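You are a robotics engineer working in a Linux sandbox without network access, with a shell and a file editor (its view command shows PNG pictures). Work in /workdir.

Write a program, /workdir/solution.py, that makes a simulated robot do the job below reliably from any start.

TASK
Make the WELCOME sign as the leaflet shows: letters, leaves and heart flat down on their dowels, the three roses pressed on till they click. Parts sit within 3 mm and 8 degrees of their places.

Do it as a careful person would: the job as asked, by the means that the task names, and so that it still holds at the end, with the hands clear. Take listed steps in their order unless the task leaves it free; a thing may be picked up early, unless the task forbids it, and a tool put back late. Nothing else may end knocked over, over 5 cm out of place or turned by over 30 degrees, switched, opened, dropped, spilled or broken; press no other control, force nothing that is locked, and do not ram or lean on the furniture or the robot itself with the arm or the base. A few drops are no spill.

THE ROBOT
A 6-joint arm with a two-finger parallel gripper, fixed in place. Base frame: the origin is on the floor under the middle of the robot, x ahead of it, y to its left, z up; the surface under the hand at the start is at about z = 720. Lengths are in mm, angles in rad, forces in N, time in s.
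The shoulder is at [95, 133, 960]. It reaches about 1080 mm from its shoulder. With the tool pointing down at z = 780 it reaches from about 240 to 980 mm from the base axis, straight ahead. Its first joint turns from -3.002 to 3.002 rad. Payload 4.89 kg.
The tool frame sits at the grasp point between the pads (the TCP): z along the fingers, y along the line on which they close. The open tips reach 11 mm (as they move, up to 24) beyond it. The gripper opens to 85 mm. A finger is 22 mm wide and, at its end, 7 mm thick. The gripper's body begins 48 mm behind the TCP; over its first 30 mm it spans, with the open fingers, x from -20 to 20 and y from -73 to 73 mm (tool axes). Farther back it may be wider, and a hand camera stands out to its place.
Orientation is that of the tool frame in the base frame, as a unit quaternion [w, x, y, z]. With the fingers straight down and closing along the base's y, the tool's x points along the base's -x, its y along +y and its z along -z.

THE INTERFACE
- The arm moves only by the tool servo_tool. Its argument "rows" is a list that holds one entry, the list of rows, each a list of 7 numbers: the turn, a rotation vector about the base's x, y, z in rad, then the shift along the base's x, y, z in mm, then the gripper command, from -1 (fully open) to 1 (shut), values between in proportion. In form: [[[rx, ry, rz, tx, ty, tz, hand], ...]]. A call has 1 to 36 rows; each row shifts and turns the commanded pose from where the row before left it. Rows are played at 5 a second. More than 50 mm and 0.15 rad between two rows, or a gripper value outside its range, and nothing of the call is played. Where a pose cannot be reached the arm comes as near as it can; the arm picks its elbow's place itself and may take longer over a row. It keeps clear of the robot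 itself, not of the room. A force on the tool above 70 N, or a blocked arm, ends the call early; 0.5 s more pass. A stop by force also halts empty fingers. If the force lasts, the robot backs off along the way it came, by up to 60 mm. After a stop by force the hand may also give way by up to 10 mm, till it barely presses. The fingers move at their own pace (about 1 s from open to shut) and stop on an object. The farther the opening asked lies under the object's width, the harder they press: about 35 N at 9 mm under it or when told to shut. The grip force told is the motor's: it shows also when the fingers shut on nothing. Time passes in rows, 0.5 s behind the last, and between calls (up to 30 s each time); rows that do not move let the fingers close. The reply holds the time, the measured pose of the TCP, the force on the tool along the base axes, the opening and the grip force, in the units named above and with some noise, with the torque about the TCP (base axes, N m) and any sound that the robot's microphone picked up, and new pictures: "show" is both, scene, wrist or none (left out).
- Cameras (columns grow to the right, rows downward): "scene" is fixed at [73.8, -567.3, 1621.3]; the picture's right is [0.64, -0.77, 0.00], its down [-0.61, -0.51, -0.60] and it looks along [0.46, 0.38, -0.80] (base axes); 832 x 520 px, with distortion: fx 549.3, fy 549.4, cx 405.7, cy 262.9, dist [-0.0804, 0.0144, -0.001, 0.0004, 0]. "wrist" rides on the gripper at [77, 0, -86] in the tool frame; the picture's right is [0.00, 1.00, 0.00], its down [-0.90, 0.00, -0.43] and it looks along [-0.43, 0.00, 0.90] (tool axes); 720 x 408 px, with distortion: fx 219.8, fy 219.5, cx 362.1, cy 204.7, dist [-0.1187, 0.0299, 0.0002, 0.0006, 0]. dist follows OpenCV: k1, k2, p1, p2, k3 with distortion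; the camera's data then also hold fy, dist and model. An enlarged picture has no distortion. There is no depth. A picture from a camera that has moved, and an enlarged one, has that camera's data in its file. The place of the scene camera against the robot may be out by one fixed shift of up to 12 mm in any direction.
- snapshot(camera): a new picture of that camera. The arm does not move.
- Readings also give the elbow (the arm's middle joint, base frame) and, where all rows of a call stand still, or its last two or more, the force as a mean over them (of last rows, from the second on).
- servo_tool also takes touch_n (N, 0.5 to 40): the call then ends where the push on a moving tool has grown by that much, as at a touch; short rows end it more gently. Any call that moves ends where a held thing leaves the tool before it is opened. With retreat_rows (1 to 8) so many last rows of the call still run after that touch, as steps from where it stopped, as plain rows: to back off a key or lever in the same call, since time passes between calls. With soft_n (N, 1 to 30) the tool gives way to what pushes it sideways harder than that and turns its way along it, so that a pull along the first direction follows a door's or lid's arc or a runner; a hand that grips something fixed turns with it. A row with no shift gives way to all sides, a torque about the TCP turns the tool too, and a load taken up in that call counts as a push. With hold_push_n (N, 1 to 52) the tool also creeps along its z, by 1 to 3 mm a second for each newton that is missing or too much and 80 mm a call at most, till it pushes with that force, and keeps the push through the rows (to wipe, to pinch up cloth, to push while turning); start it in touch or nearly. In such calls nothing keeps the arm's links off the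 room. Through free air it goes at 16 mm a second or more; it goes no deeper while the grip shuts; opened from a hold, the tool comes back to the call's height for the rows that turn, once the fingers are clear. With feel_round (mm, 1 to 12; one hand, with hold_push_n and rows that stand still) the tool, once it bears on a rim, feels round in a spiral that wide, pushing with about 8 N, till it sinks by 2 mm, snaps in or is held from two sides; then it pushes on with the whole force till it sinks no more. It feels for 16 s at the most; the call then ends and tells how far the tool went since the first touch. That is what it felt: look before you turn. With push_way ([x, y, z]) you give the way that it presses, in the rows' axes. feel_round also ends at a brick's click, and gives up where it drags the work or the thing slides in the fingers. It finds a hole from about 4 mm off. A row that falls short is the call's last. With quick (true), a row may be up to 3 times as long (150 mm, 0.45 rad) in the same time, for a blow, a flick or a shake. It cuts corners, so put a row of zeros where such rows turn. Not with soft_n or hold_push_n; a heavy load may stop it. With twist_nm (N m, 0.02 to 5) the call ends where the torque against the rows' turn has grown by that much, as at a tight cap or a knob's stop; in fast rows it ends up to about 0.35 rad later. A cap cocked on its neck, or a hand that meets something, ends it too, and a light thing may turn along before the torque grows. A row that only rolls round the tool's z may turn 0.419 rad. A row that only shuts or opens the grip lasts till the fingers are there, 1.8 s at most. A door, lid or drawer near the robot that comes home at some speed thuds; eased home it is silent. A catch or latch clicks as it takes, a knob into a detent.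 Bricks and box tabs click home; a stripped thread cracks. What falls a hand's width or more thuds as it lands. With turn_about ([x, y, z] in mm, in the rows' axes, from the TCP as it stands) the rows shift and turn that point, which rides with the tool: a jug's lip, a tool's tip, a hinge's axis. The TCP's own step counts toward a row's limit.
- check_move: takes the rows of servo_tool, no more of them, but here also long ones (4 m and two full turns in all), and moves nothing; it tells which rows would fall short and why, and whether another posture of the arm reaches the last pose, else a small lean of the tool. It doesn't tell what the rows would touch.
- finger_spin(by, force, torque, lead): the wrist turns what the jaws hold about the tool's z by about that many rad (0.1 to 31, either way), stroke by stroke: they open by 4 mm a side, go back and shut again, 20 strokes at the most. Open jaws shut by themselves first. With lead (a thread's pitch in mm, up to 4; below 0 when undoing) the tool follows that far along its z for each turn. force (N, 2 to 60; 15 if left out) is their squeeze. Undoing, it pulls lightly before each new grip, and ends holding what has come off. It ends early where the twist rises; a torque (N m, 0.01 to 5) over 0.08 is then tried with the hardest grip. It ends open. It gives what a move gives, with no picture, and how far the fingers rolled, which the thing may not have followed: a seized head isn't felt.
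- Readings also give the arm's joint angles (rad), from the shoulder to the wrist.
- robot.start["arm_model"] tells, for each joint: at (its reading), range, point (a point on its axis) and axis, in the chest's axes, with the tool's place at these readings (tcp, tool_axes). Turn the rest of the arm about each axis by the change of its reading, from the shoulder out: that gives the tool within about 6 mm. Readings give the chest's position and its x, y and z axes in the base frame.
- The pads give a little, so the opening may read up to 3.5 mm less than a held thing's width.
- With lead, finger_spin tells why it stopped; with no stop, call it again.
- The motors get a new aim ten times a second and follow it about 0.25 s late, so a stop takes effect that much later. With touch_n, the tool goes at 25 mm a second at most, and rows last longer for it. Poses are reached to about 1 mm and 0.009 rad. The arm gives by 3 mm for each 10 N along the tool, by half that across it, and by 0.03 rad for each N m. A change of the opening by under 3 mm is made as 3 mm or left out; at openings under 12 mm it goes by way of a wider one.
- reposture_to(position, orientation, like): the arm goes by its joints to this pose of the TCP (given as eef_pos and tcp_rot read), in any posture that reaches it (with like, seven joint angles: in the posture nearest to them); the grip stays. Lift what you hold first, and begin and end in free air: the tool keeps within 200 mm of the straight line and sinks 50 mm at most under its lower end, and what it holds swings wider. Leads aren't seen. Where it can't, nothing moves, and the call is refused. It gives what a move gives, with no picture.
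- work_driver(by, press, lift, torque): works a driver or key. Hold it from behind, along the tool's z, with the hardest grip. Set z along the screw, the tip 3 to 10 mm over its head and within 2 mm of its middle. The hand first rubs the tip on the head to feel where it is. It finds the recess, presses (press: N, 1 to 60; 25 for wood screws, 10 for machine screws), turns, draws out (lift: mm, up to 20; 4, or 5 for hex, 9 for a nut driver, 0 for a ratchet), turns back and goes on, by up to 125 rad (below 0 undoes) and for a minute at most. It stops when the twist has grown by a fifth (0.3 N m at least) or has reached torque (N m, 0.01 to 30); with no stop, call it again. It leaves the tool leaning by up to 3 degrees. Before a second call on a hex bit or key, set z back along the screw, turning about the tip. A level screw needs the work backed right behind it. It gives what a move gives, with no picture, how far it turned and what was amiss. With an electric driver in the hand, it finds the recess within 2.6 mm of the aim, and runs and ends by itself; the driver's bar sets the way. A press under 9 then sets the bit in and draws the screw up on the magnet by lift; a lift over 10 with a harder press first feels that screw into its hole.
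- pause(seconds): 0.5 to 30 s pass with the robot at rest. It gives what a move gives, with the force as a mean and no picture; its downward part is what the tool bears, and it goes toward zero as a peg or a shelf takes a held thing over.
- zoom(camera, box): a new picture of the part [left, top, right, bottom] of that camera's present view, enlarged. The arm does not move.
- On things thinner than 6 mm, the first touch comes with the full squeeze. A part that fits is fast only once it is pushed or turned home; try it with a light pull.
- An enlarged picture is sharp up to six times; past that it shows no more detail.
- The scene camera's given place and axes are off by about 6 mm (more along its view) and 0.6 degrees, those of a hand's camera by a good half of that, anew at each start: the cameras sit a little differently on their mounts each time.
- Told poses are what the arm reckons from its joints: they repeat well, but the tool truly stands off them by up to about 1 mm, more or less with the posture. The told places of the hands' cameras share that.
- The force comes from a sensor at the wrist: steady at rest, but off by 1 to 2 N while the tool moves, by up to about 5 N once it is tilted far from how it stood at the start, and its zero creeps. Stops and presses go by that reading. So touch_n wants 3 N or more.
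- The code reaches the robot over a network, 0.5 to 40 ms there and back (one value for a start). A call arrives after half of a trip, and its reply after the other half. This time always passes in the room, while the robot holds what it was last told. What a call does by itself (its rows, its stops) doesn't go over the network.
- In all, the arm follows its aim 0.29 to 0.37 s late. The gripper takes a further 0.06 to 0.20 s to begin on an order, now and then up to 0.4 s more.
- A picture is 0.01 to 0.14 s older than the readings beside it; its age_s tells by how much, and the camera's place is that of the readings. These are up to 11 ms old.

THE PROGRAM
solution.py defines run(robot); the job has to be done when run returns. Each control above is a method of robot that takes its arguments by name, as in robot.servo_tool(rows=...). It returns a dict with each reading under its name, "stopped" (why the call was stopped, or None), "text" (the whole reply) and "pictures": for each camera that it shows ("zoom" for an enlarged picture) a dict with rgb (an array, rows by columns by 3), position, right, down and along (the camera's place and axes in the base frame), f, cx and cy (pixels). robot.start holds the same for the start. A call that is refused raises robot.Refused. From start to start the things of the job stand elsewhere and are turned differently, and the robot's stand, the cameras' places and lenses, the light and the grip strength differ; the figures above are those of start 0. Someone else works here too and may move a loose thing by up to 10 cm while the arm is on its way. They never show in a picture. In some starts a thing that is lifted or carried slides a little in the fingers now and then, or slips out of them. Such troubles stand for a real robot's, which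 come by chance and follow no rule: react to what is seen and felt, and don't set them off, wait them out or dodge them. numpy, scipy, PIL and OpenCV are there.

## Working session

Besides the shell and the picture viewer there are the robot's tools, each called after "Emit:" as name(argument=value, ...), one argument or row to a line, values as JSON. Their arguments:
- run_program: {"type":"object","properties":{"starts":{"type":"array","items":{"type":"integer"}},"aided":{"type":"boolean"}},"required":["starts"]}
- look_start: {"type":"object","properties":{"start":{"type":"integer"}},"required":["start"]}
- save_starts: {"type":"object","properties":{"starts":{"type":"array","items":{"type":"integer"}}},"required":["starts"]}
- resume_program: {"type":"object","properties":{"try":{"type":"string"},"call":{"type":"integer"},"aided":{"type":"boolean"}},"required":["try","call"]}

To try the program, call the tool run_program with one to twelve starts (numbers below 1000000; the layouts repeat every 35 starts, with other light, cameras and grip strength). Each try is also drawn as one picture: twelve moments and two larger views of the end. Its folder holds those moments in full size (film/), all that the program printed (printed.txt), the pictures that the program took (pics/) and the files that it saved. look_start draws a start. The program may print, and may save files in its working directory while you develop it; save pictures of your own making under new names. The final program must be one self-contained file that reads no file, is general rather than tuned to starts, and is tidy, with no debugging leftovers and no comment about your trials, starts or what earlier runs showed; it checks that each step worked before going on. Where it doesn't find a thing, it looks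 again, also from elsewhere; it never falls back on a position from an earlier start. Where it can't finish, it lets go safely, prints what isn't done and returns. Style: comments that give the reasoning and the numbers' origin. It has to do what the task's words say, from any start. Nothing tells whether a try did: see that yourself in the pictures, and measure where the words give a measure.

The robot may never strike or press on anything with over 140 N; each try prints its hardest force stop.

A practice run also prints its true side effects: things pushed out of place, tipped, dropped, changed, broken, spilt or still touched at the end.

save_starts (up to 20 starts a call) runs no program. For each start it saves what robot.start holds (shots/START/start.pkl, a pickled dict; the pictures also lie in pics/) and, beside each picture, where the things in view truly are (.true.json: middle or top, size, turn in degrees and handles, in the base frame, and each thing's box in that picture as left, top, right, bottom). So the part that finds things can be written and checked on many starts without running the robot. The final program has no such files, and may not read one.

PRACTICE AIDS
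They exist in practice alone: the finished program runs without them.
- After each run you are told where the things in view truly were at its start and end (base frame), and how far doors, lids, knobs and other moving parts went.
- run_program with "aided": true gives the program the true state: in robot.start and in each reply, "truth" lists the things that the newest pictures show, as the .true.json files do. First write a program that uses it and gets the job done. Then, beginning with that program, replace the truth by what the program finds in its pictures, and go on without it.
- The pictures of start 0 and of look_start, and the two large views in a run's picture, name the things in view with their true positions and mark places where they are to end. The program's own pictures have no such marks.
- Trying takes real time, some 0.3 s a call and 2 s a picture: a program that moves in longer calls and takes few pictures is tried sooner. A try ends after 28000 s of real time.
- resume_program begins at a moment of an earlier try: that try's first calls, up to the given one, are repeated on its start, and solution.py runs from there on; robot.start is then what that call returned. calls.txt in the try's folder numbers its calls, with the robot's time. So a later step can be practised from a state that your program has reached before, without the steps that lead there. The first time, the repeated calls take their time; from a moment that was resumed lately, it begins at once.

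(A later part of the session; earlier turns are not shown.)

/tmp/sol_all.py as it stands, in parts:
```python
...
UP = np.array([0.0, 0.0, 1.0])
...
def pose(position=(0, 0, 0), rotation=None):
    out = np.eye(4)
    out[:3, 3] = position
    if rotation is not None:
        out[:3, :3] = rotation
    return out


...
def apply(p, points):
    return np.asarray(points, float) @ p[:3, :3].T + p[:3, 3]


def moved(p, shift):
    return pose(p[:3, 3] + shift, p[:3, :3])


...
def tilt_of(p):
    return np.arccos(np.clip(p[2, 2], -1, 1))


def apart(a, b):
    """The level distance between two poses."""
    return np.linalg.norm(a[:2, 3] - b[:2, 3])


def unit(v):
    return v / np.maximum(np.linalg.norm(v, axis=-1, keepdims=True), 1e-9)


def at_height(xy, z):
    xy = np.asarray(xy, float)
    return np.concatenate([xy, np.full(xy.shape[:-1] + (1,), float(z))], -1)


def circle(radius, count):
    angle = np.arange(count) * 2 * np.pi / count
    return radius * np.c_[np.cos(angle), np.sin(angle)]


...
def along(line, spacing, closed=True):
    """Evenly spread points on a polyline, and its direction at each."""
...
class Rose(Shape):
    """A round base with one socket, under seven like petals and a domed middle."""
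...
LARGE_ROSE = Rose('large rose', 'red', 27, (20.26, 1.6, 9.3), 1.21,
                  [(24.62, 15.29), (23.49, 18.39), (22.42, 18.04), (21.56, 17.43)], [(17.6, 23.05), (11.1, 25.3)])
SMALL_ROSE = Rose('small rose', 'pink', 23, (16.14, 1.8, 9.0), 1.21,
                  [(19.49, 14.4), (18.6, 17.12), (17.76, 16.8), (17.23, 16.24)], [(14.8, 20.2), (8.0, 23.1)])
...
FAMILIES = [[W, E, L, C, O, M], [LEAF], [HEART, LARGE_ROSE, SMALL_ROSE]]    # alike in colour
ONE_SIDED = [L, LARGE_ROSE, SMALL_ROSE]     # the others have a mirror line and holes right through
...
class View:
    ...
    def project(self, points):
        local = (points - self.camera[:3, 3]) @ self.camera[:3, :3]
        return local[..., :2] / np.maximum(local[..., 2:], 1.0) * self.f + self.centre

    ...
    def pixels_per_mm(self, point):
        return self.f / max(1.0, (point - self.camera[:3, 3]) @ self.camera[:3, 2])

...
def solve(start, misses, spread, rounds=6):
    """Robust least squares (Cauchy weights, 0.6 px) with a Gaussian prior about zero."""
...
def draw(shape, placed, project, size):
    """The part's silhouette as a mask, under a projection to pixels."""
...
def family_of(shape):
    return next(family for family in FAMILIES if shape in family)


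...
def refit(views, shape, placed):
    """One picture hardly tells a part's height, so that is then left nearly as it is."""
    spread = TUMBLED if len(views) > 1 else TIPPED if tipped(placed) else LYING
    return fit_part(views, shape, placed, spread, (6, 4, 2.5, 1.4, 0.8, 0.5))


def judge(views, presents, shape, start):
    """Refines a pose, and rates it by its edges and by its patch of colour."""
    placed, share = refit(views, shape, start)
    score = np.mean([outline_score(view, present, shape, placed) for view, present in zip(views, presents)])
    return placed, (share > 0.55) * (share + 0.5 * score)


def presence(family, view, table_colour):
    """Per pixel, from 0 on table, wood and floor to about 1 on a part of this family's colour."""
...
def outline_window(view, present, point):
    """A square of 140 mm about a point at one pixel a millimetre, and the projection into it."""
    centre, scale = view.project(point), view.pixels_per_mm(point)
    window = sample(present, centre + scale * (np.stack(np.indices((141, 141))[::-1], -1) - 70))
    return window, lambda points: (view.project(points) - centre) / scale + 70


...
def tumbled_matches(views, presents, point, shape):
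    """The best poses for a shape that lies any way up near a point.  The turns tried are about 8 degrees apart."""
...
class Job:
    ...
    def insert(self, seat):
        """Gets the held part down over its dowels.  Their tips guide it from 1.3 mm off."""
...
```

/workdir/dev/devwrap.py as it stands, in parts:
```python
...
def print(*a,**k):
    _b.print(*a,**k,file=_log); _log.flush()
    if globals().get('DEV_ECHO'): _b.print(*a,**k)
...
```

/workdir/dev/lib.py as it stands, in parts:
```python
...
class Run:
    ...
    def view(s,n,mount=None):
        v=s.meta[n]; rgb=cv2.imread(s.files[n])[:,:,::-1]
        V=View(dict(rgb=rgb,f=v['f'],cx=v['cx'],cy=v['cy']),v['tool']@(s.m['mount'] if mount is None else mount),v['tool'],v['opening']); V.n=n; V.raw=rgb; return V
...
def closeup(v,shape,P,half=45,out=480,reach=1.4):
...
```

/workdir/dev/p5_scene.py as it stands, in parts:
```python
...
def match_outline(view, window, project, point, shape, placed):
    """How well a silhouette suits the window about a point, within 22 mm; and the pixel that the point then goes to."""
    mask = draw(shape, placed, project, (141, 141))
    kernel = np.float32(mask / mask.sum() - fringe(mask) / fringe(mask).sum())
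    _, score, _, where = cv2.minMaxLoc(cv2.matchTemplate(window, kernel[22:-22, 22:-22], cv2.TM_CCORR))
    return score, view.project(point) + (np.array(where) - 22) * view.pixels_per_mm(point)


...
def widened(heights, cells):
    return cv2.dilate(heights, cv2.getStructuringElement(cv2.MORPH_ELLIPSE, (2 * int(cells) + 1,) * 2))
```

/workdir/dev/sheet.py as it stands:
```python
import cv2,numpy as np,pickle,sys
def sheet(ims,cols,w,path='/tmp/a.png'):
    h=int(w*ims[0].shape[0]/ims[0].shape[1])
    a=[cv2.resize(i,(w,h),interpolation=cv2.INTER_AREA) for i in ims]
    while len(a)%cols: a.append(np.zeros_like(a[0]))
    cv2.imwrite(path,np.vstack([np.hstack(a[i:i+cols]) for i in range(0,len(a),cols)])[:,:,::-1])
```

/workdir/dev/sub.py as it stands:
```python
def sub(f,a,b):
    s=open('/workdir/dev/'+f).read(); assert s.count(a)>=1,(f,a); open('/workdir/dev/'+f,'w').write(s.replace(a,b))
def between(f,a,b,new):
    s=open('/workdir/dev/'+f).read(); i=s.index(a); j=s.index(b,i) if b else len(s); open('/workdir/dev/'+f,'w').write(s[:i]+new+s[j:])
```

```bash
cd /workdir/runs; cat > /workdir/dev/tl.sh <<'E'
#!/bin/bash
for d in /workdir/runs/$1*; do echo "== $d"; grep -v -E "^ +(held|press h|pressed|sits)|^\| board|heard|calibration" $d/log.txt | sed -E 's/np.float64|array|\(|\)//g; s/ +/ /g; s/wooden //g; s/\.0\b//g; s/ grip .*//' | cut -c1-${2:-135}; done
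E
chmod +x /workdir/dev/tl.sh; /workdir/dev/tl.sh 013_start38;  /workdir/dev/tl.sh 013_start40
```

```text
== /workdir/runs/013_start38
survey 17 ['leaf', 1.19] mats 2 leaflet True
letter L n46 at [583. 328. 720.] tilt 0 plan 0 hold 2.2 lean 37 w 52 share 1.30/0.98 shift 0.5
TUMBLE letter L n 56 [796. 350. 781.] ['letter l', [814, 313, 736], 180] clock 105.1
 not there any more: letter L 60 [813.72 313.36 736.53]
 unravel n68 [794. 315. 738.] [] -> letter L 1.34 [814.1, 313.4, 736.5], 180
 unravel n76 [814. 314. 736.] ['letter L', 1.29] -> letter L 1.29 [813.8, 313.7, 736.5], 180
letter L n79 at [815. 313. 743.] tilt 179 plan 49.1 hold 41.6 lean 33 w 12 share 1.29/0.88 shift 1.7
 risk inf
 set aside [811. 351. 759.] 7.4 left 95 lean 52
 not there any more: letter L 90 [833.77 358.5 755.94]
 unravel n98 [861. 362. 737.] ['letter L', 0.93] -> letter L 1.3 [860.9, 362. , 736.4], 180
letter L n101 at [860. 362. 744.] tilt 179 plan 46 hold 38.4 lean 33 w 52 share 1.30/0.97 shift 1.2
 risk inf
 set aside [841. 345. 751.] 6.3 left 95 lean 52
 unravel n119 [853. 355. 751.] ['letter L', 1.21] -> letter L 1.21 [852.6, 354.5, 745.7], 90
letter L n122 at [848. 349. 746.] tilt 91 plan 25.2 hold 18.1 lean 7 w 52 share 1.21/0.95 shift 0.4
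 risk inf
 set aside [834. 352. 751.] 6.4 left 31 lean 52
letter L n136 at [834. 353. 729.] tilt 0 plan 0 hold 0 lean 0 w 52 share 1.38/0.89 shift 0.4
 lower n149 h -0.5 [-0.23 -0.45] [0.1 0.7 0.9] [0, 0.06, -0.03] 0
RESULT letter L True clock 388.8
letter O n158 at [651. 217. 730.] tilt 0 plan 0 hold 2.2 lean 37 w 52 share 1.33/1.00 shift 0.8
TUMBLE letter O n 168 [ 704. -202. 784.] ['letter o', [686, -180, 742], 142] clock 418.9
letter O n174 at [ 687. -177. 736.] tilt 39 plan 1.8 hold 1 lean 29 w 52 share 1.34/0.77 shift 0.7
 lower n187 h 0.7 [-0.16 0.54] [0.4 0.4 0.2] [-0.07, 0.12, 0.01] 0
RESULT letter O True clock 475.2
leaf n196 at [ 805. -275. 730.] tilt 0 plan 0 hold 2.2 lean 37 w 25 share 1.40/0.99 shift 0.6
TUMBLE leaf n 206 [746. 217. 781.] [] clock 512
leaf n212 at [ 711. -529. 720.] tilt 0 plan 0 hold 0 lean 0 w 25 share 1.46/0.94 shift 0.1
 lower n225 h -0.8 [-0.08 -0.32] [-1.52 0.42 3.61] [-0.08, 0.04, -0.01] 0
RESULT leaf True clock 557.3
heart n234 at [756. 310. 730.] tilt 0 plan 0 hold 2.2 lean 37 w 40 share 1.43/0.72 shift 0.4
TUMBLE heart n 244 [ 847. -296. 785.] ['heart', [881, -285, 735], 180] clock 586.8
heart n250 at [ 881. -285. 730.] tilt 0 plan 0 hold 0 lean 0 w 40 share 1.47/0.95 shift 0.5
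 lower n263 h 1 [0.03 0.02] [0. 0.1 0.3] [-0.02, 0.01, -0.03] 0
RESULT heart True clock 629.6
large rose n272 at [ 755. -339. 729.] tilt 0 plan 0 hold 2.2 lean 37 w 48 share 1.47/0.88 shift 0.8
TUMBLE large rose n 282 [ 705. -173. 783.] ['large rose', [688, -158, 765], 90] clock 659.9
 unravel n291 [ 692. -157. 750.] [] -> large rose 0 0
 not there any more: large rose 297 [ 695.49 -146.46 743.36]
 unravel n305 [ 690. -161. 750.] [] -> large rose 0 0
 unravel n315 [ 702. -183. 729.] [] -> large rose 0 0
 not there any more: large rose 321 [ 698.58 -140.79 738.54]
 unravel n329 [ 690. -161. 750.] [] -> large rose 0 0
 unravel n339 [ 700. -181. 729.] [] -> large rose 0 0
 not there any more: large rose 345 [ 698.19 -141.26 738.56]
 unravel n353 [ 689. -161. 750.] [] -> large rose 0 0
 unravel n363 [ 701. -184. 729.] [] -> large rose 0 0
 not there any more: large rose 369 [ 698.61 -140.93 738.52]
Trying again: the large rose keeps out of sight
 recover at [672. -99.3 850.8] opening 84.7 47.3 fallen False
 unravel n380 [ 690. -163. 750.] [] -> large rose 0 0
 unravel n390 [ 701. -184. 729.] [] -> large rose 0 0
 not there any more: large rose 396 [ 698.38 -141.2 738.54]
 unravel n404 [ 689. -160. 750.] [] -> large rose 1.06 [ 688.6, -156.8, 766.3], 92
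 unravel n412 [ 689. -158. 766.] ['large rose', 1.07] -> large rose 1.08 [ 688.8, -157.3, 766.7], 91
large rose n415 at [ 696. -147. 765.] tilt 89 plan 9.7 hold 2.2 lean 54 w 48 share 1.08/0.90 shift 1.2
 lower n428 h 0 [-0.03 -0.1 ] [-0.2 0.8 -0.9] [-0.27, 0, -0.07] 1
RESULT large rose True clock 1397.4
small rose n437 at [ 639. -502. 721.] tilt 0 plan 0 hold 2.2 lean 37 w 38 share 1.45/0.75 shift 0.7
TUMBLE small rose n 447 [ 687. -407. 784.] [] clock 1429.7
small rose n453 at [ 892. -501. 720.] tilt 0 plan 1.6 hold 1 lean 18 w 38 share 1.44/0.92 shift 1
 lower n466 h 1.9 [0.12 0.36] [0.1 1.7 1.5] [-0.2, 0.06, -0.04] 1
RESULT small rose True clock 1499.1
 unravel n510 [ 677. -420. 738.] [] -> small rose 1.01 [ 685.2, -418.3, 747.7], 91
 unravel n518 [ 685. -418. 748.] ['small rose', 1.08] -> small rose 1.08 [ 684.7, -417.7, 747.7], 85
small rose n521 at [ 695. -418. 748.] tilt 90 plan 8.6 hold 3.7 lean 39 w 38 share 1.08/0.95 shift 0.6
TUMBLE small rose n 531 [819. 190. 789.] [] clock 1682.7
 unravel n540 [816. 186. 738.] ['small rose', 0] -> small rose 1.32 [815.7, 185.8, 739.2], 37
small rose n543 at [822. 184. 731.] tilt 37 plan 7.2 hold 6.2 lean 29 w 38 share 1.32/0.95 shift 0.6
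Trying again: the fingers closed on something else
 recover at [786.3 173.7 800.9] opening 47.6 37.7 fallen False
small rose n555 at [828. 184. 721.] tilt 0 plan 4.4 hold 2.2 lean 19 w 38 share 1.37/0.98 shift 0.1
 first h 6.8
 lower n570 h 1.5 [-0.08 -0.52] [0.86 0.55 6.12] [-0.19, 0.14, -0.13] 3
RESULT small rose True clock 1796.2
== /workdir/runs/013_start40
survey 17 [] mats 2 leaflet True
letter L n46 at [943. 330. 720.] tilt 0 plan 0 hold 3.4 lean 37 w 52 share 1.37/0.99 shift 0.3
TUMBLE letter L n 56 [617. 183. 790.] ['letter l', [543, 185, 737], 89] clock 109.5
 unravel n65 [540. 195. 728.] ['letter E', 0.85] -> letter L 0.93 [543.2, 184.8, 737.5], 90
 unravel n73 [543. 185. 737.] ['letter E', 0.87, 'letter L', 0.99] -> letter L 0.99 [543.2, 184.9, 737.5], 90
letter L n76 at [543. 178. 737.] tilt 87 plan 12.9 hold 4.9 lean 38 w 52 share 0.99/0.73 shift 0.3
 risk 7.160000000000001
 set aside [592. 221. 754.] 7.7 left 3 lean 52
letter L n91 at [605. 210. 729.] tilt 2 plan 0 hold 0 lean 2 w 52 share 1.31/0.88 shift 0.5
 risk after measuring
 risk 16.76956627523863
 set aside [597. 272. 754.] 15.5 left 0 lean 9
letter L n108 at [604. 271. 729.] tilt 0 plan 0 hold 0 lean 0 w 52 share 1.39/0.87 shift 0.4
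 first h 7.7
 lower n122 h -0.6 [-0.09 0.34] [-0.66 0.64 4.05] [-0.07, 0.11, -0.03] 0
RESULT letter L True clock 332.3
letter O n131 at [786. 364. 729.] tilt 0 plan 0 hold 2.2 lean 37 w 52 share 1.27/1.00 shift 0.2
TUMBLE letter O n 141 [654. 194. 788.] ['letter o', [668, 145, 735], 20] clock 362.6
letter O n147 at [668. 148. 729.] tilt 19 plan 2.6 hold 1.7 lean 29 w 52 share 1.29/0.64 shift 0.1
 lower n160 h -0.1 [ 0.25 -0.19] [ 0.2 -1.4 0.9] [0.18, -0.07, -0.04] 0
RESULT letter O True clock 411.3
leaf n169 at [ 784. -288. 729.] tilt 0 plan 0 hold 2.2 lean 37 w 25 share 1.40/0.99 shift 0.4
TUMBLE leaf n 179 [ 589. -441. 782.] ['leaf', [661, -470, 735], 0, 'leaf', [602, -420, 735], 0] clock 442.9
leaf n185 at [ 586. -568. 720.] tilt 0 plan 0 hold 0 lean 0 w 25 share 1.43/0.91 shift 0.3
 lower n198 h -0.7 [ 0.01 -0.12] [ 0.9 -0.7 1.1] [0.06, -0.01, 0] 0
RESULT leaf True clock 491.8
heart n207 at [706. 259. 729.] tilt 0 plan 0 hold 2.2 lean 37 w 40 share 1.42/0.72 shift 0.9
TUMBLE heart n 217 [ 786. -285. 791.] [] clock 522.3
heart n223 at [ 850. -214. 720.] tilt 0 plan 9.8 hold 8 lean 9 w 40 share 1.38/0.66 shift 0.5
 lower n236 h 1.2 [-0.46 0.17] [ 0.1 -0.5 -0.4] [0.07, -0.02, 0] 0
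RESULT heart True clock 568.5
large rose n245 at [ 705. -390. 729.] tilt 0 plan 0 hold 2.2 lean 37 w 48 share 1.46/0.88 shift 0
TUMBLE large rose n 255 [ 601. -383. 784.] ['large rose', [592, -384, 753], 90] clock 600.2
 unravel n264 [ 589. -384. 737.] [] -> large rose 0 0
 unravel n306 [ 586. -379. 737.] [] -> large rose 0 0
Leaving this step for later: no large rose is to be seen.
RESULT large rose False clock 999.6
small rose n345 at [ 539. -472. 720.] tilt 0 plan 0 hold 2.2 lean 36 w 38 share 1.45/0.77 shift 0.7
TUMBLE small rose n 355 [668. 115. 781.] [] clock 1043.9
small rose n361 at [ 919. -400. 720.] tilt 0 plan 0.8 hold 0.5 lean 9 w 38 share 1.40/0.99 shift 0.8
 lower n374 h 0.8 [0.28 0.07] [ 0.2 -1.6 0.2] [0.19, -0.03, -0.03] 0
RESULT small rose True clock 1108.5
 unravel n397 [642. 139. 728.] [] -> small rose 1.18 [648.3, 130.4, 737.8], 65
 unravel n405 [648. 129. 738.] ['small rose', 1.2] -> small rose 1.23 [648.2, 130.1, 737.8], 65
small rose n408 at [652. 140. 734.] tilt 68 plan 12.3 hold 4.9 lean 26 w 38 share 1.23/0.81 shift 0.3
TUMBLE small rose n 419 [ 651. -323. 788.] [] clock 1221
 unravel n428 [ 663. -308. 747.] ['small rose', 0] -> small rose 1.2 [ 663.9, -308.5, 744.6], 145
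small rose n431 at [ 660. -303. 754.] tilt 144 plan 38.5 hold 30.6 lean 38 w 38 share 1.20/0.72 shift 0.3
 risk inf
 set aside [ 784. -332. 758.] 3.2 left 74 lean 36
 unravel n448 [ 784. -321. 747.] ['small rose', 1.24] -> small rose 1.26 [ 784.2, -320.9, 746.8], 65
small rose n451 at [ 784. -331. 742.] tilt 65 plan 2.8 hold 1.4 lean 38 w 38 share 1.26/0.89 shift 0.4
 first h 8.3
 lower n465 h 8.3 [0.18 0.74] [ 0.3 -1.2 -1.3] [0.07, -0.11, 0.04] 1
 lower n468 h 1.6 [ 0.12 -0.16] [ 0.2 -1.3 0.4] [0.09, -0.13, 0.05] 1
RESULT small rose True clock 1376.5
```

```bash
cd /workdir/runs; /workdir/dev/tl.sh 013_start42 125 | grep -v -E "lower|plan 0 hold|RESULT.*True";  /workdir/dev/tl.sh 013_start43 125 | grep -v -E "lower|plan 0 hold|RESULT.*True"
```

```text
== /workdir/runs/013_start42
survey 17 ['er O', 1.25] mats 2 leaflet True
TUMBLE letter L n 56 [671. 245. 780.] ['letter l', [680, 236, 745], 90] clock 111.3
 unravel n65 [408. 152. 728.] [] -> letter L 0 0
 unravel n71 [540. -2. 728.] [] -> letter L 0 0
 unravel n77 [689. 232. 737.] [] -> letter L 1.27 [679.5, 237. , 745.4], 91
 unravel n85 [680. 237. 746.] ['letter L', 1.1] -> letter L 1.11 [679.4, 237.1, 745.9], 89
letter L n88 at [683. 243. 746.] tilt 92 plan 13.4 hold 6 lean 25 w 52 share 1.11/0.97 shift 0.2
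 risk 48.56950051873821
 set aside [660. 270. 754.] 7.2 left 13 lean 52
TUMBLE letter W n 134 [854. 319. 790.] ['letter w', [831, 255, 736], 0] clock 375.6
 [call 167 stopped: stopped in row 27: the held thing left the tool; the commanded pose is now the measured one]
TROUBLE stopped in row 27: the held thing left the tool; the commanded pose is now the measured one
 recover at [703.6 56.3 820.7] opening 14.4 24.8 fallen True
TUMBLE heart n 209 [892. 310. 790.] [] clock 537.8
heart n215 at [921. 251. 720.] tilt 0 plan 5 hold 2.2 lean 37 w 46 share 1.48/0.93 shift 0.8
TUMBLE large rose n 247 [685. 133. 788.] ['large rose', [635, 132, 738], 15] clock 618.6
large rose n253 at [635. 136. 725.] tilt 15 plan 0.3 hold 0 lean 15 w 48 share 1.47/0.99 shift 0.3
TUMBLE small rose n 293 [843. 105. 790.] [] clock 719.5
 not there any more: small rose 296 [862.84 123.9 736.78]
small rose n301 at [1000. -462. 720.] tilt 0 plan 10 hold 2.4 lean 46 w 38 share 1.43/1.00 shift 0.2
 not there any more: small rose 332 [864.13 123.12 737.26]
 not there any more: small rose 336 [861.53 124.91 736.69]
 not there any more: small rose 340 [861.16 125.6 731.03]
 not there any more: small rose 344 [861.04 125.09 731.02]
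TROUBLE the small rose keeps out of sight
 recover at [881.1 163.9 852.9] opening 85.2 37.9 fallen False
 not there any more: small rose 351 [863.07 127.15 731.03]
 not there any more: small rose 355 [860.84 126.05 737.03]
 not there any more: small rose 359 [861.28 125.93 731.02]
 not there any more: small rose 363 [861.84 125.61 736.51]
Trying again: the small rose keeps out of sight
 recover at [839.6 86.3 858.9] opening 85.2 37.9 fallen False
 not there any more: small rose 370 [861.02 124.68 736.53]
 not there any more: small rose 374 [861.7 126.64 731.03]
 not there any more: small rose 378 [861.61 126.4 731.03]
 not there any more: small rose 382 [861.11 125.98 731.02]
Trying again: the small rose keeps out of sight
 recover at [845. 84.3 852.3] opening 85.2 37.9 fallen False
 not there any more: small rose 389 [861.56 125.17 731.03]
 not there any more: small rose 393 [861.61 126.62 731.03]
 not there any more: small rose 397 [862.12 125.45 736.74]
 not there any more: small rose 401 [861.4 125.39 731.03]
Trying again: the small rose keeps out of sight
 recover at [880.6 165.5 853.5] opening 85.2 37.9 fallen False
 not there any more: small rose 408 [861.98 127.4 737.22]
 not there any more: small rose 412 [861.53 125.67 731.03]
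 not there any more: small rose 416 [861.99 125.75 736.49]
 not there any more: small rose 420 [861.14 125.37 731.02]
Trying again: the small rose keeps out of sight
 recover at [876.2 167. 854.4] opening 85.2 37.9 fallen False
 not there any more: small rose 427 [863.23 127.77 736.76]
 not there any more: small rose 431 [860.8 125.21 731.03]
 not there any more: small rose 435 [861.51 125.99 731.02]
 not there any more: small rose 439 [861.79 125.53 736.54]
Trying again: the small rose keeps out of sight
 recover at [886. 161.8 858.4] opening 85.2 37.9 fallen False
 not there any more: small rose 446 [863.05 127.16 731.03]
 not there any more: small rose 450 [860.69 125.01 731.03]
 not there any more: small rose 454 [861.42 126.42 731.02]
 not there any more: small rose 458 [861.58 126.36 731.03]
Trying again: the small rose keeps out of sight
 recover at [864.6 169.9 852.9] opening 85.2 37.9 fallen False
 not there any more: small rose 465 [862.73 127.56 736.89]
 not there any more: small rose 469 [861.26 126.28 731.03]
 not there any more: small rose 473 [860.01 125.11 736.63]
 not there any more: small rose 477 [861.44 125.83 731.03]
Trying again: the small rose keeps out of sight
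 recover at [853.9 81.5 853.2] opening 85.2 37.9 fallen False
 not there any more: small rose 484 [861.13 124.27 736.97]
 not there any more: small rose 488 [861.56 126.53 736.94]
 not there any more: small rose 492 [861.56 126.55 736.95]
 not there any more: small rose 496 [861.2 125.3 731.03]
Trying again: the small rose keeps out of sight
 recover at [837.4 86.9 853.2] opening 85.2 37.9 fallen False
 not there any more: small rose 503 [861.33 123.7 737.08]
 not there any more: small rose 507 [861.25 125.37 731.03]
 not there any more: small rose 511 [861.27 125.52 731.02]
 not there any more: small rose 515 [861.72 125.72 731.03]
Trying again: the small rose keeps out of sight
 recover at [855.4 82.1 853.6] opening 85.2 37.9 fallen False
 not there any more: small rose 522 [862.12 124.91 731.02]
 not there any more: small rose 526 [861.41 126.28 736.92]
 not there any more: small rose 530 [860.84 126.69 737.1 ]
 not there any more: small rose 534 [861.37 125.52 731.03]
Trying again: the small rose keeps out of sight
 recover at [855.6 81.4 853.1] opening 85.2 37.9 fallen False
RESULT small rose False clock 1683.7
== /workdir/runs/013_start43
survey 17 [] mats 2 leaflet True
TUMBLE letter L n 56 [ 821. -282. 785.] ['letter l', [843, -273, 727], 180] clock 112.6
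 not there any more: letter L 59 [ 843.59 -273.53 727.12]
 unravel n67 [ 859. -274. 728.] [] -> letter L 1.31 [ 843. , -273.3, 727.8], 180
 unravel n75 [ 843. -273. 728.] ['letter L', 1.29] -> letter L 1.29 [ 843. , -273.2, 728. ], 179
letter L n78 at [ 844. -273. 734.] tilt 179 plan 48.9 hold 41.4 lean 34 w 33 share 1.29/0.99 shift 0.8
 risk inf
 set aside [ 805. -419. 752.] 18.8 left 95 lean 52
 unravel n95 [ 806. -440. 763.] ['letter L', 1.14] -> letter L 1.14 [ 806.3, -436.2, 755.5], 91
letter L n98 at [ 807. -428. 755.] tilt 90 plan 16.1 hold 8 lean 39 w 12 share 1.14/0.91 shift 1.3
 risk inf
 set aside [ 774. -442. 757.] 6 left 3 lean 52
 unravel n137 [826. 276. 736.] ['letter M', 1.36] -> letter M 1.36 [825.8, 275.9, 736.3], 0
TUMBLE letter M n 150 [ 705. -255. 781.] ['letter m', [702, -262, 745], 90] clock 369.5
 unravel n159 [ 694. -265. 728.] [] -> letter M 1.02 [ 702.9, -261.9, 745.6], 90
 unravel n167 [ 703. -262. 746.] ['letter M', 1.1] -> letter M 1.1 [ 702.8, -262.1, 745.3], 89
letter M n170 at [ 702. -269. 746.] tilt 90 plan 9.3 hold 2.5 lean 52 w 52 share 1.10/0.74 shift 0.5
 first h 10.3
 first h 7.7
TUMBLE leaf n 207 [ 802. -270. 787.] ['leaf', [791, -294, 735], 0, 'leaf', [830, -256, 726], 180] clock 563.2
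TUMBLE heart n 245 [662. 275. 784.] ['heart', [637, 277, 744], 65] clock 636.8
 not there any more: heart 250 [637.95 275.53 743.78]
 unravel n258 [641. 274. 737.] [] -> heart 1.16 [637.6, 276.6, 744.4], 64
 unravel n266 [638. 277. 745.] ['heart', 1.25] -> heart 1.25 [637.7, 276.7, 744.7], 64
heart n269 at [636. 272. 743.] tilt 66 plan 7.7 hold 6.6 lean 37 w 40 share 1.25/0.96 shift 0.8
TUMBLE large rose n 301 [ 832. -303. 790.] ['large rose', [874, -275, 733], 180] clock 788.8
 not there any more: large rose 304 [ 872.96 -277.17 740.65]
 not there any more: large rose 308 [ 875.06 -273.55 740.99]
 not there any more: large rose 312 [ 875.19 -273.06 740.96]
 not there any more: large rose 316 [ 875.27 -273.42 741.02]
Trying again: the large rose keeps out of sight
 recover at [ 903.5 -235. 859.5] opening 84.8 47.6 fallen False
 not there any more: large rose 323 [ 874.24 -274.12 733.62]
 not there any more: large rose 327 [ 875.15 -274.3 733.6 ]
 not there any more: large rose 331 [ 874.74 -274.41 733.6 ]
 not there any more: large rose 335 [ 875.25 -273.25 740.98]
Trying again: the large rose keeps out of sight
 recover at [ 875.4 -321.1 859.8] opening 84.8 47.6 fallen False
 not there any more: large rose 342 [ 872.35 -275.55 741.18]
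 not there any more: large rose 346 [ 875.17 -273.55 741.03]
 not there any more: large rose 350 [ 874.99 -274.19 733.6 ]
 not there any more: large rose 354 [ 875.19 -273.51 741.04]
Trying again: the large rose keeps out of sight
 recover at [ 905.3 -237. 860.8] opening 84.8 47.6 fallen False
 not there any more: large rose 361 [ 874.19 -274.19 733.63]
 not there any more: large rose 365 [ 875.48 -273.55 740.99]
 not there any more: large rose 369 [ 875.14 -273.41 740.96]
 not there any more: large rose 373 [ 874.92 -274.15 733.6 ]
Trying again: the large rose keeps out of sight
 recover at [ 905.3 -238. 853. ] opening 84.8 47.6 fallen False
 not there any more: large rose 380 [ 873.48 -272.86 740.58]
 not there any more: large rose 384 [ 874.93 -273.93 733.6 ]
 not there any more: large rose 388 [ 874.72 -274.04 733.6 ]
 not there any more: large rose 392 [ 875.42 -273.37 741.02]
Trying again: the large rose keeps out of sight
 recover at [ 904.9 -236.8 859.4] opening 84.8 47.6 fallen False
 not there any more: large rose 399 [ 872.95 -273.1 740.72]
 not there any more: large rose 403 [ 875.28 -273.73 741.03]
 not there any more: large rose 407 [ 875.25 -273.64 741. ]
 not there any more: large rose 411 [ 875.32 -273.43 741.01]
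Trying again: the large rose keeps out of sight
 recover at [ 902.7 -234.3 859. ] opening 84.8 47.6 fallen False
 not there any more: large rose 418 [ 873.59 -273.04 740.58]
 not there any more: large rose 422 [ 874.72 -274.34 733.6 ]
 not there any more: large rose 426 [ 875.57 -273.44 740.96]
 not there any more: large rose 430 [ 875.16 -273.87 741. ]
Trying again: the large rose keeps out of sight
 recover at [ 905.4 -236.7 860.8] opening 84.8 47.6 fallen False
 not there any more: large rose 437 [ 872.93 -273.04 740.61]
 not there any more: large rose 441 [ 875.01 -273.42 741.06]
 not there any more: large rose 445 [ 875.28 -274.03 741.18]
 not there any more: large rose 449 [ 875.57 -273.42 740.97]
Trying again: the large rose keeps out of sight
 recover at [ 875.9 -321.2 860.1] opening 84.8 47.6 fallen False
 not there any more: large rose 456 [ 872.3 -275.34 741.13]
 not there any more: large rose 460 [ 875.2 -273.47 740.93]
 not there any more: large rose 464 [ 875.32 -273.9 741.17]
 not there any more: large rose 468 [ 874.64 -273.24 740.61]
Trying again: the large rose keeps out of sight
 recover at [ 907. -238.2 859.4] opening 84.8 47.6 fallen False
 not there any more: large rose 475 [ 872.9 -273.64 741.43]
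 not there any more: large rose 479 [ 875.07 -273.39 740.96]
 not there any more: large rose 483 [ 875.32 -273.44 740.96]
 not there any more: large rose 487 [ 874.98 -274.15 733.6 ]
Trying again: the large rose keeps out of sight
 recover at [ 907.1 -239.6 852.9] opening 84.8 47.6 fallen False
RESULT large rose False clock 1482.5
TUMBLE small rose n 505 [ 663. -243. 782.] [] clock 1518.3
small rose n511 at [ 782. -558. 720.] tilt 0 plan 0.8 hold 0.5 lean 9 w 38 share 1.40/0.99 shift 0.1
TUMBLE small rose n 543 [760. 112. 782.] [] clock 1607.6
 not there any more: small rose 546 [777.86 135.73 737.37]
 unravel n556 [778. 137. 738.] ['small rose', 0] -> small rose 1.24 [778.7, 137.6, 743.4], 45
small rose n559 at [776. 131. 736.] tilt 46 plan 2.3 hold 1 lean 26 w 38 share 1.24/1.00 shift 0.6
```

```bash
cd /workdir/dev && cat > t21.py <<'E'
from lib import *
def crop(v,p,half=36,out=330):
    c=v.project(p); h=half*v.pixels_per_mm(p); z=out/2/h
    A=np.array([[z,0,out/2-z*c[0]],[0,z,out/2-z*c[1]]])
    return cv2.warpAffine(((v.raw/255.)**.75*255).astype(np.uint8),A,(out,out),flags=cv2.INTER_CUBIC)
SH={s.name:s for f in FAMILIES for s in f}
if __name__=='__main__':
  ims=[]
  for a in sys.argv[1:]:
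    pat,n=a.split(':'); r=Run(pat); nt=[x for x in r.m['notes'] if x[0]=='unravel' and x[1][-1]==int(n)][0]
    for k in nt[1]:
        v=r.view(k); ims.append(closeup(v,SH[nt[3]],nt[4],36,300) if nt[4] is not None else crop(v,nt[2],40,300))
  sheet(ims,6,300)
E
python3 t21.py 013_start38:291 013_start38:412 013_start38:510 013_start40:264 013_start40:405 013_start40:428
```

```text
(no output)
```

View /tmp/a.png

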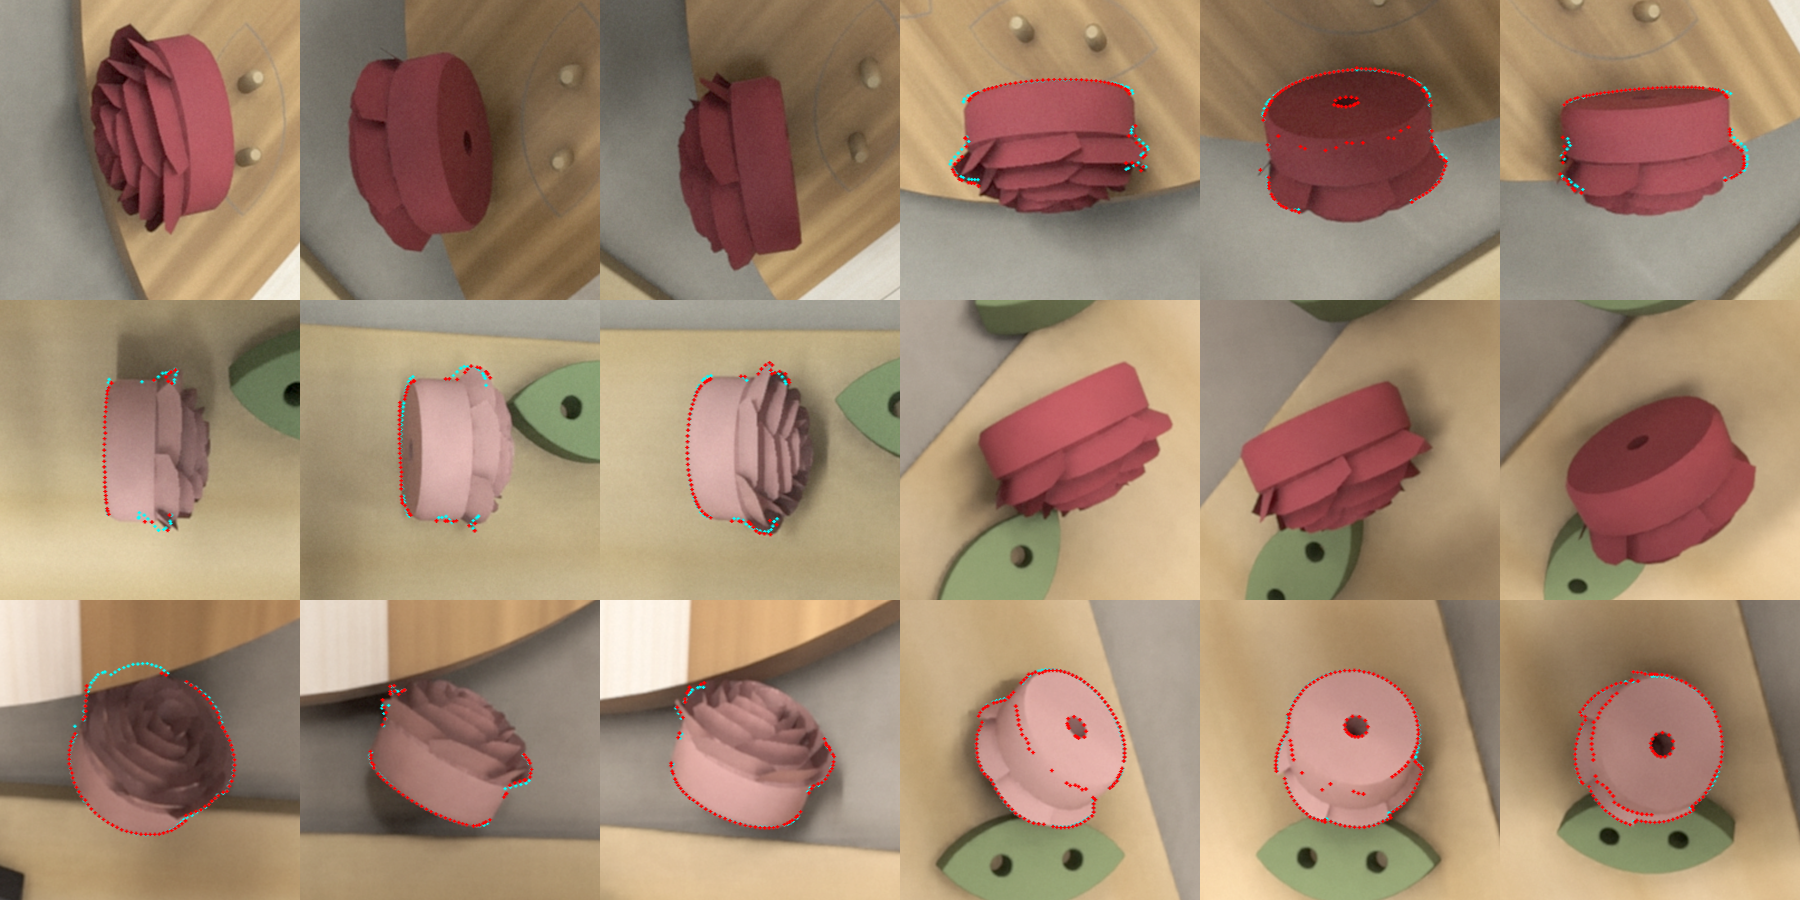

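```bash
cd /workdir/dev && grep -A4 "n91 at" ../runs/013_start40/log.txt | cut -c1-220; cat > t22.py <<'E'
from t21 import *
from multiprocessing import Pool
import time
def mk(base_top,flank,dome_lines):
    out={}
    for S,base,rim,dome in ((LARGE_ROSE,(20.26,1.6,9.3),[(24.62, 15.29), (23.49, 18.39), (22.42, 18.04), (21.56, 17.43)], [(17.6, 23.05), (11.1, 25.3)]),(SMALL_ROSE,(16.14,1.8,9.0),[(19.49, 14.4), (18.6, 17.12), (17.76, 16.8), (17.23, 16.24)], [(14.8, 20.2), (8.0, 23.1)])):
        R=Rose(S.name,S.colour,S.height,(base[0],base[1],base_top or base[2]),1.21,rim,dome)
        lines=[]
        if flank: lines+=[np.array([[*p,base[1]],[*p,base_top or base[2]]]) for p in circle(base[0],36)]
        if dome_lines: lines+=[at_height(np.vstack([circle(r,18),[r,0]]),z) for r,z in dome]
        if lines:
            p,w=map(np.vstack,zip(*(along(l,1.2,False) for l in lines))); R.points=np.vstack([R.points,p]); R.ways=np.vstack([R.ways,w])
        out[S.name]=R
    return out
cases=[('013_start38',291,LARGE_ROSE),('013_start38',329,LARGE_ROSE),('013_start38',412,LARGE_ROSE),('013_start38',510,SMALL_ROSE),('013_start40',264,LARGE_ROSE),('013_start40',306,LARGE_ROSE),('013_start40',405,SMALL_ROSE),('013_start40',428,SMALL_ROSE)]
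def prep(c):
    pat,n,S=c; r=Run(pat); nt=[x for x in r.m['notes'] if x[0]=='unravel' and x[1][-1]==n][0]
    vs=[r.view(k) for k in nt[1]]; ps=[np.where(v.hidden,.5,presence(family_of(S),v,r.m['colour'])) for v in vs]
    return vs,ps,S,tumbled_matches(vs,ps,nt[2],S)
data=[prep(c) for c in cases]
for var in [(0,0,0),(0,1,0),(12,1,0),(12,1,1)]:
    M=mk(*var); row=[]
    for vs,ps,S,G in data:
        S=M[S.name]; res=[]
        for g in G:
            P,s=refit(vs,S,g); m=np.median([judge([v],[p],S,P)[1] for v,p in zip(vs,ps)])
            res.append((m,s,np.degrees(tilt_of(P))))
        b=max(res); row.append('%.2f/%.2f/%3.0f'%b)
    print(var,*row)
E
python3 t22.py
```

```text
letter L   n91 at [605. 210. 729.] tilt 2 plan 0.0 hold 0.0 lean 2 w 52 share 1.31/0.88 shift 0.5 grip 0.1 f 30 [ 0.38 -0.06  0.22]
     held n97 share 0.85 d [ 1.4 -0.8 -1.9] [-8.8  3.5 -5. ] | board n98 [0.95 0.95 0.66] [-0.1 -0.2 -0.1] [ 0.   0.1 -0. ]
     risk after measuring
     risk 16.76956627523863
     set aside [597. 272. 754.] 15.5 left 0 lean 9
(0, 0, 0) 0.00/0.32/126 0.00/0.31/134 1.22/0.59/ 91 1.24/0.53/ 87 1.11/0.39/ 96 1.03/0.23/115 1.28/0.75/ 65 1.21/0.74/145
(0, 1, 0) 0.00/0.33/125 0.00/0.27/128 1.25/0.58/ 91 1.28/0.58/ 82 1.22/0.39/ 96 0.99/0.27/114 1.31/0.75/ 64 1.24/0.75/145
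(12, 1, 0) 0.00/0.31/126 0.00/0.31/ 51 1.32/0.60/ 91 1.29/0.62/ 91 1.21/0.42/ 96 1.04/0.25/114 1.31/0.76/ 65 1.22/0.74/145
(12, 1, 1) 0.00/0.33/ 45 0.00/0.30/ 47 1.19/0.53/ 91 1.22/0.49/ 94 1.13/0.39/100 1.08/0.25/115 1.27/0.69/ 63 1.22/0.74/145
```

```bash
cd /workdir/dev && cat > t23.py <<'E'
from t21 import *
ims=[]
for pat,n,S in [('013_start38',291,LARGE_ROSE),('013_start40',306,LARGE_ROSE),('013_start40',264,LARGE_ROSE)]:
    r=Run(pat); nt=[x for x in r.m['notes'] if x[0]=='unravel' and x[1][-1]==n][0]
    vs=[r.view(k) for k in nt[1]]; ps=[np.where(v.hidden,.5,presence(family_of(S),v,r.m['colour'])) for v in vs]
    G=tumbled_matches(vs,ps,nt[2],S)
    print([(round(np.degrees(tilt_of(g))),apply(g,UP*13.5).round()) for g in G[:5]], [np.degrees(np.arccos(unit(v.camera[:3,3]-nt[2])[2])).round() for v in vs])
    for v,p in zip(vs,ps):
        w,pr=outline_window(v,p,nt[2]); im=cv2.resize(np.uint8(w*200),None,fx=2,fy=2); im=np.dstack([im]*3)
        m=draw(S,G[0],lambda x:pr(x)*2+.5,(282,282)); im[m-cv2.erode(m,np.ones((3,3)))>0]=(255,0,0); ims.append(im)
sheet(ims,6,282)
E
python3 t23.py
```

```text
[(135, array([ 689., -156.,  765.])), (46, array([ 690., -154.,  766.])), (147, array([ 689., -156.,  765.])), (30, array([ 689., -157.,  768.])), (49, array([ 690., -154.,  767.]))] [np.float64(15.0), np.float64(21.0), np.float64(27.0)]
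[(56, array([ 587., -383.,  754.])), (130, array([ 589., -383.,  751.])), (48, array([ 587., -382.,  755.])), (130, array([ 589., -383.,  751.])), (131, array([ 589., -383.,  751.]))] [np.float64(28.0), np.float64(15.0), np.float64(15.0)]
[(106, array([ 591., -384.,  752.])), (108, array([ 591., -383.,  753.])), (73, array([ 589., -382.,  752.])), (77, array([ 589., -382.,  752.])), (72, array([ 588., -382.,  753.]))] [np.float64(15.0), np.float64(21.0), np.float64(27.0)]
```

View /tmp/a.png

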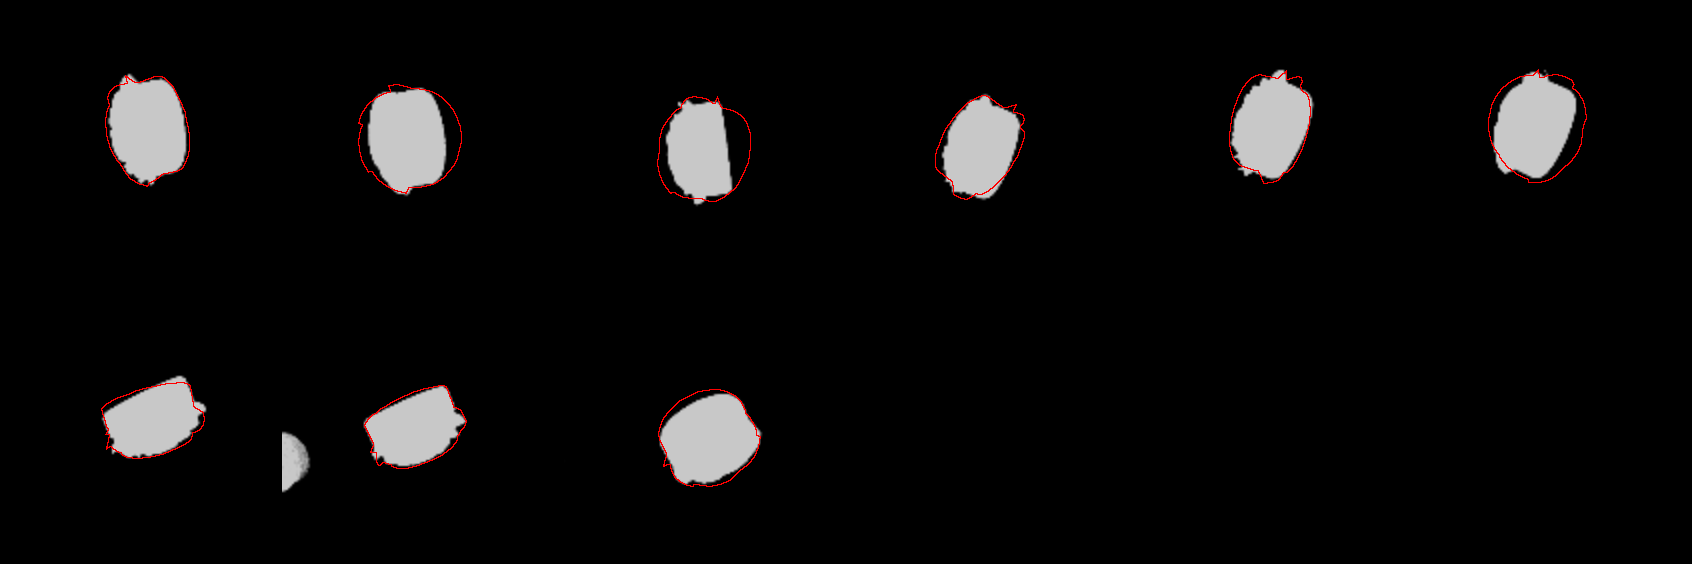

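```bash
cd /workdir/dev && cat > /tmp/e3.py <<'E'
import sys; sys.path.insert(0,'/workdir/dev')
from sub import sub, between
between('p5_scene.py','def tumbled_matches(','def widened(','''def tumbled_matches(views, presents, point, shape):
    """The best poses for a shape that lies any way up near a point.

    A first, coarse round settles how high the thing lies, and so how large it looks.
    The turns of the second are about 8 degrees apart.
    """
    def misses(shift):
        return np.concatenate([view.project(point + shift) for view in views]) - np.ravel(pixels), 1

    for count in (300, 5000 // len(shape.turns)):
        windows, found, poses = [outline_window(view, present, point) for view, present in zip(views, presents)], [], []
        for rotation in Rotation.random(count, random_state=0).as_matrix():
            if shape in ONE_SIDED or rotation[2, 2] > 0:
                placed = pose(point, rotation) @ pose(-UP * shape.height / 2)
                matches = [match_outline(view, *window, point, shape, placed) for view, window in zip(views, windows)]
                found.append((*zip(*matches), placed))
        for _, pixels, placed in sorted(found, key=lambda guess: -sum(guess[0]))[:40]:
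            if all(np.trace(other[:3, :3].T @ placed[:3, :3]) < 2.93 for other in poses):       # 15 degrees
                poses.append(moved(placed, solve(np.zeros(3), misses, [20, 20, 20], 2)))
        point = apply(poses[0], UP * shape.height / 2)
    return poses[:10]


''')
E
python3 /tmp/e3.py; sed -i 's/for var in .*/for var in [(0,0,0),(0,1,0),(11,1,0),(12,1,0),(13,1,0)]:/' t22.py; python3 t22.py
```

```text
(0, 0, 0) 1.21/0.60/ 91 1.22/0.62/ 92 1.20/0.60/ 91 1.19/0.53/ 82 1.17/0.55/ 90 1.30/0.64/ 91 1.31/0.73/ 65 1.21/0.74/145
(0, 1, 0) 1.24/0.61/ 91 1.19/0.58/ 92 1.24/0.59/ 91 1.26/0.57/ 92 1.18/0.39/ 97 1.20/0.61/ 91 1.31/0.74/ 64 1.25/0.75/145
(11, 1, 0) 1.30/0.64/ 91 1.32/0.61/ 92 1.28/0.58/ 91 1.31/0.59/ 90 1.24/0.51/ 90 1.28/0.61/ 90 1.29/0.71/ 64 1.22/0.65/144
(12, 1, 0) 1.29/0.64/ 91 1.29/0.68/ 92 1.30/0.58/ 91 1.29/0.62/ 91 1.22/0.54/ 90 1.29/0.65/ 90 1.31/0.77/ 65 1.22/0.74/145
(13, 1, 0) 1.25/0.61/ 91 1.28/0.63/ 92 1.30/0.57/ 91 1.28/0.61/ 92 1.22/0.37/ 96 1.27/0.62/ 90 1.30/0.69/ 64 1.22/0.73/145
```

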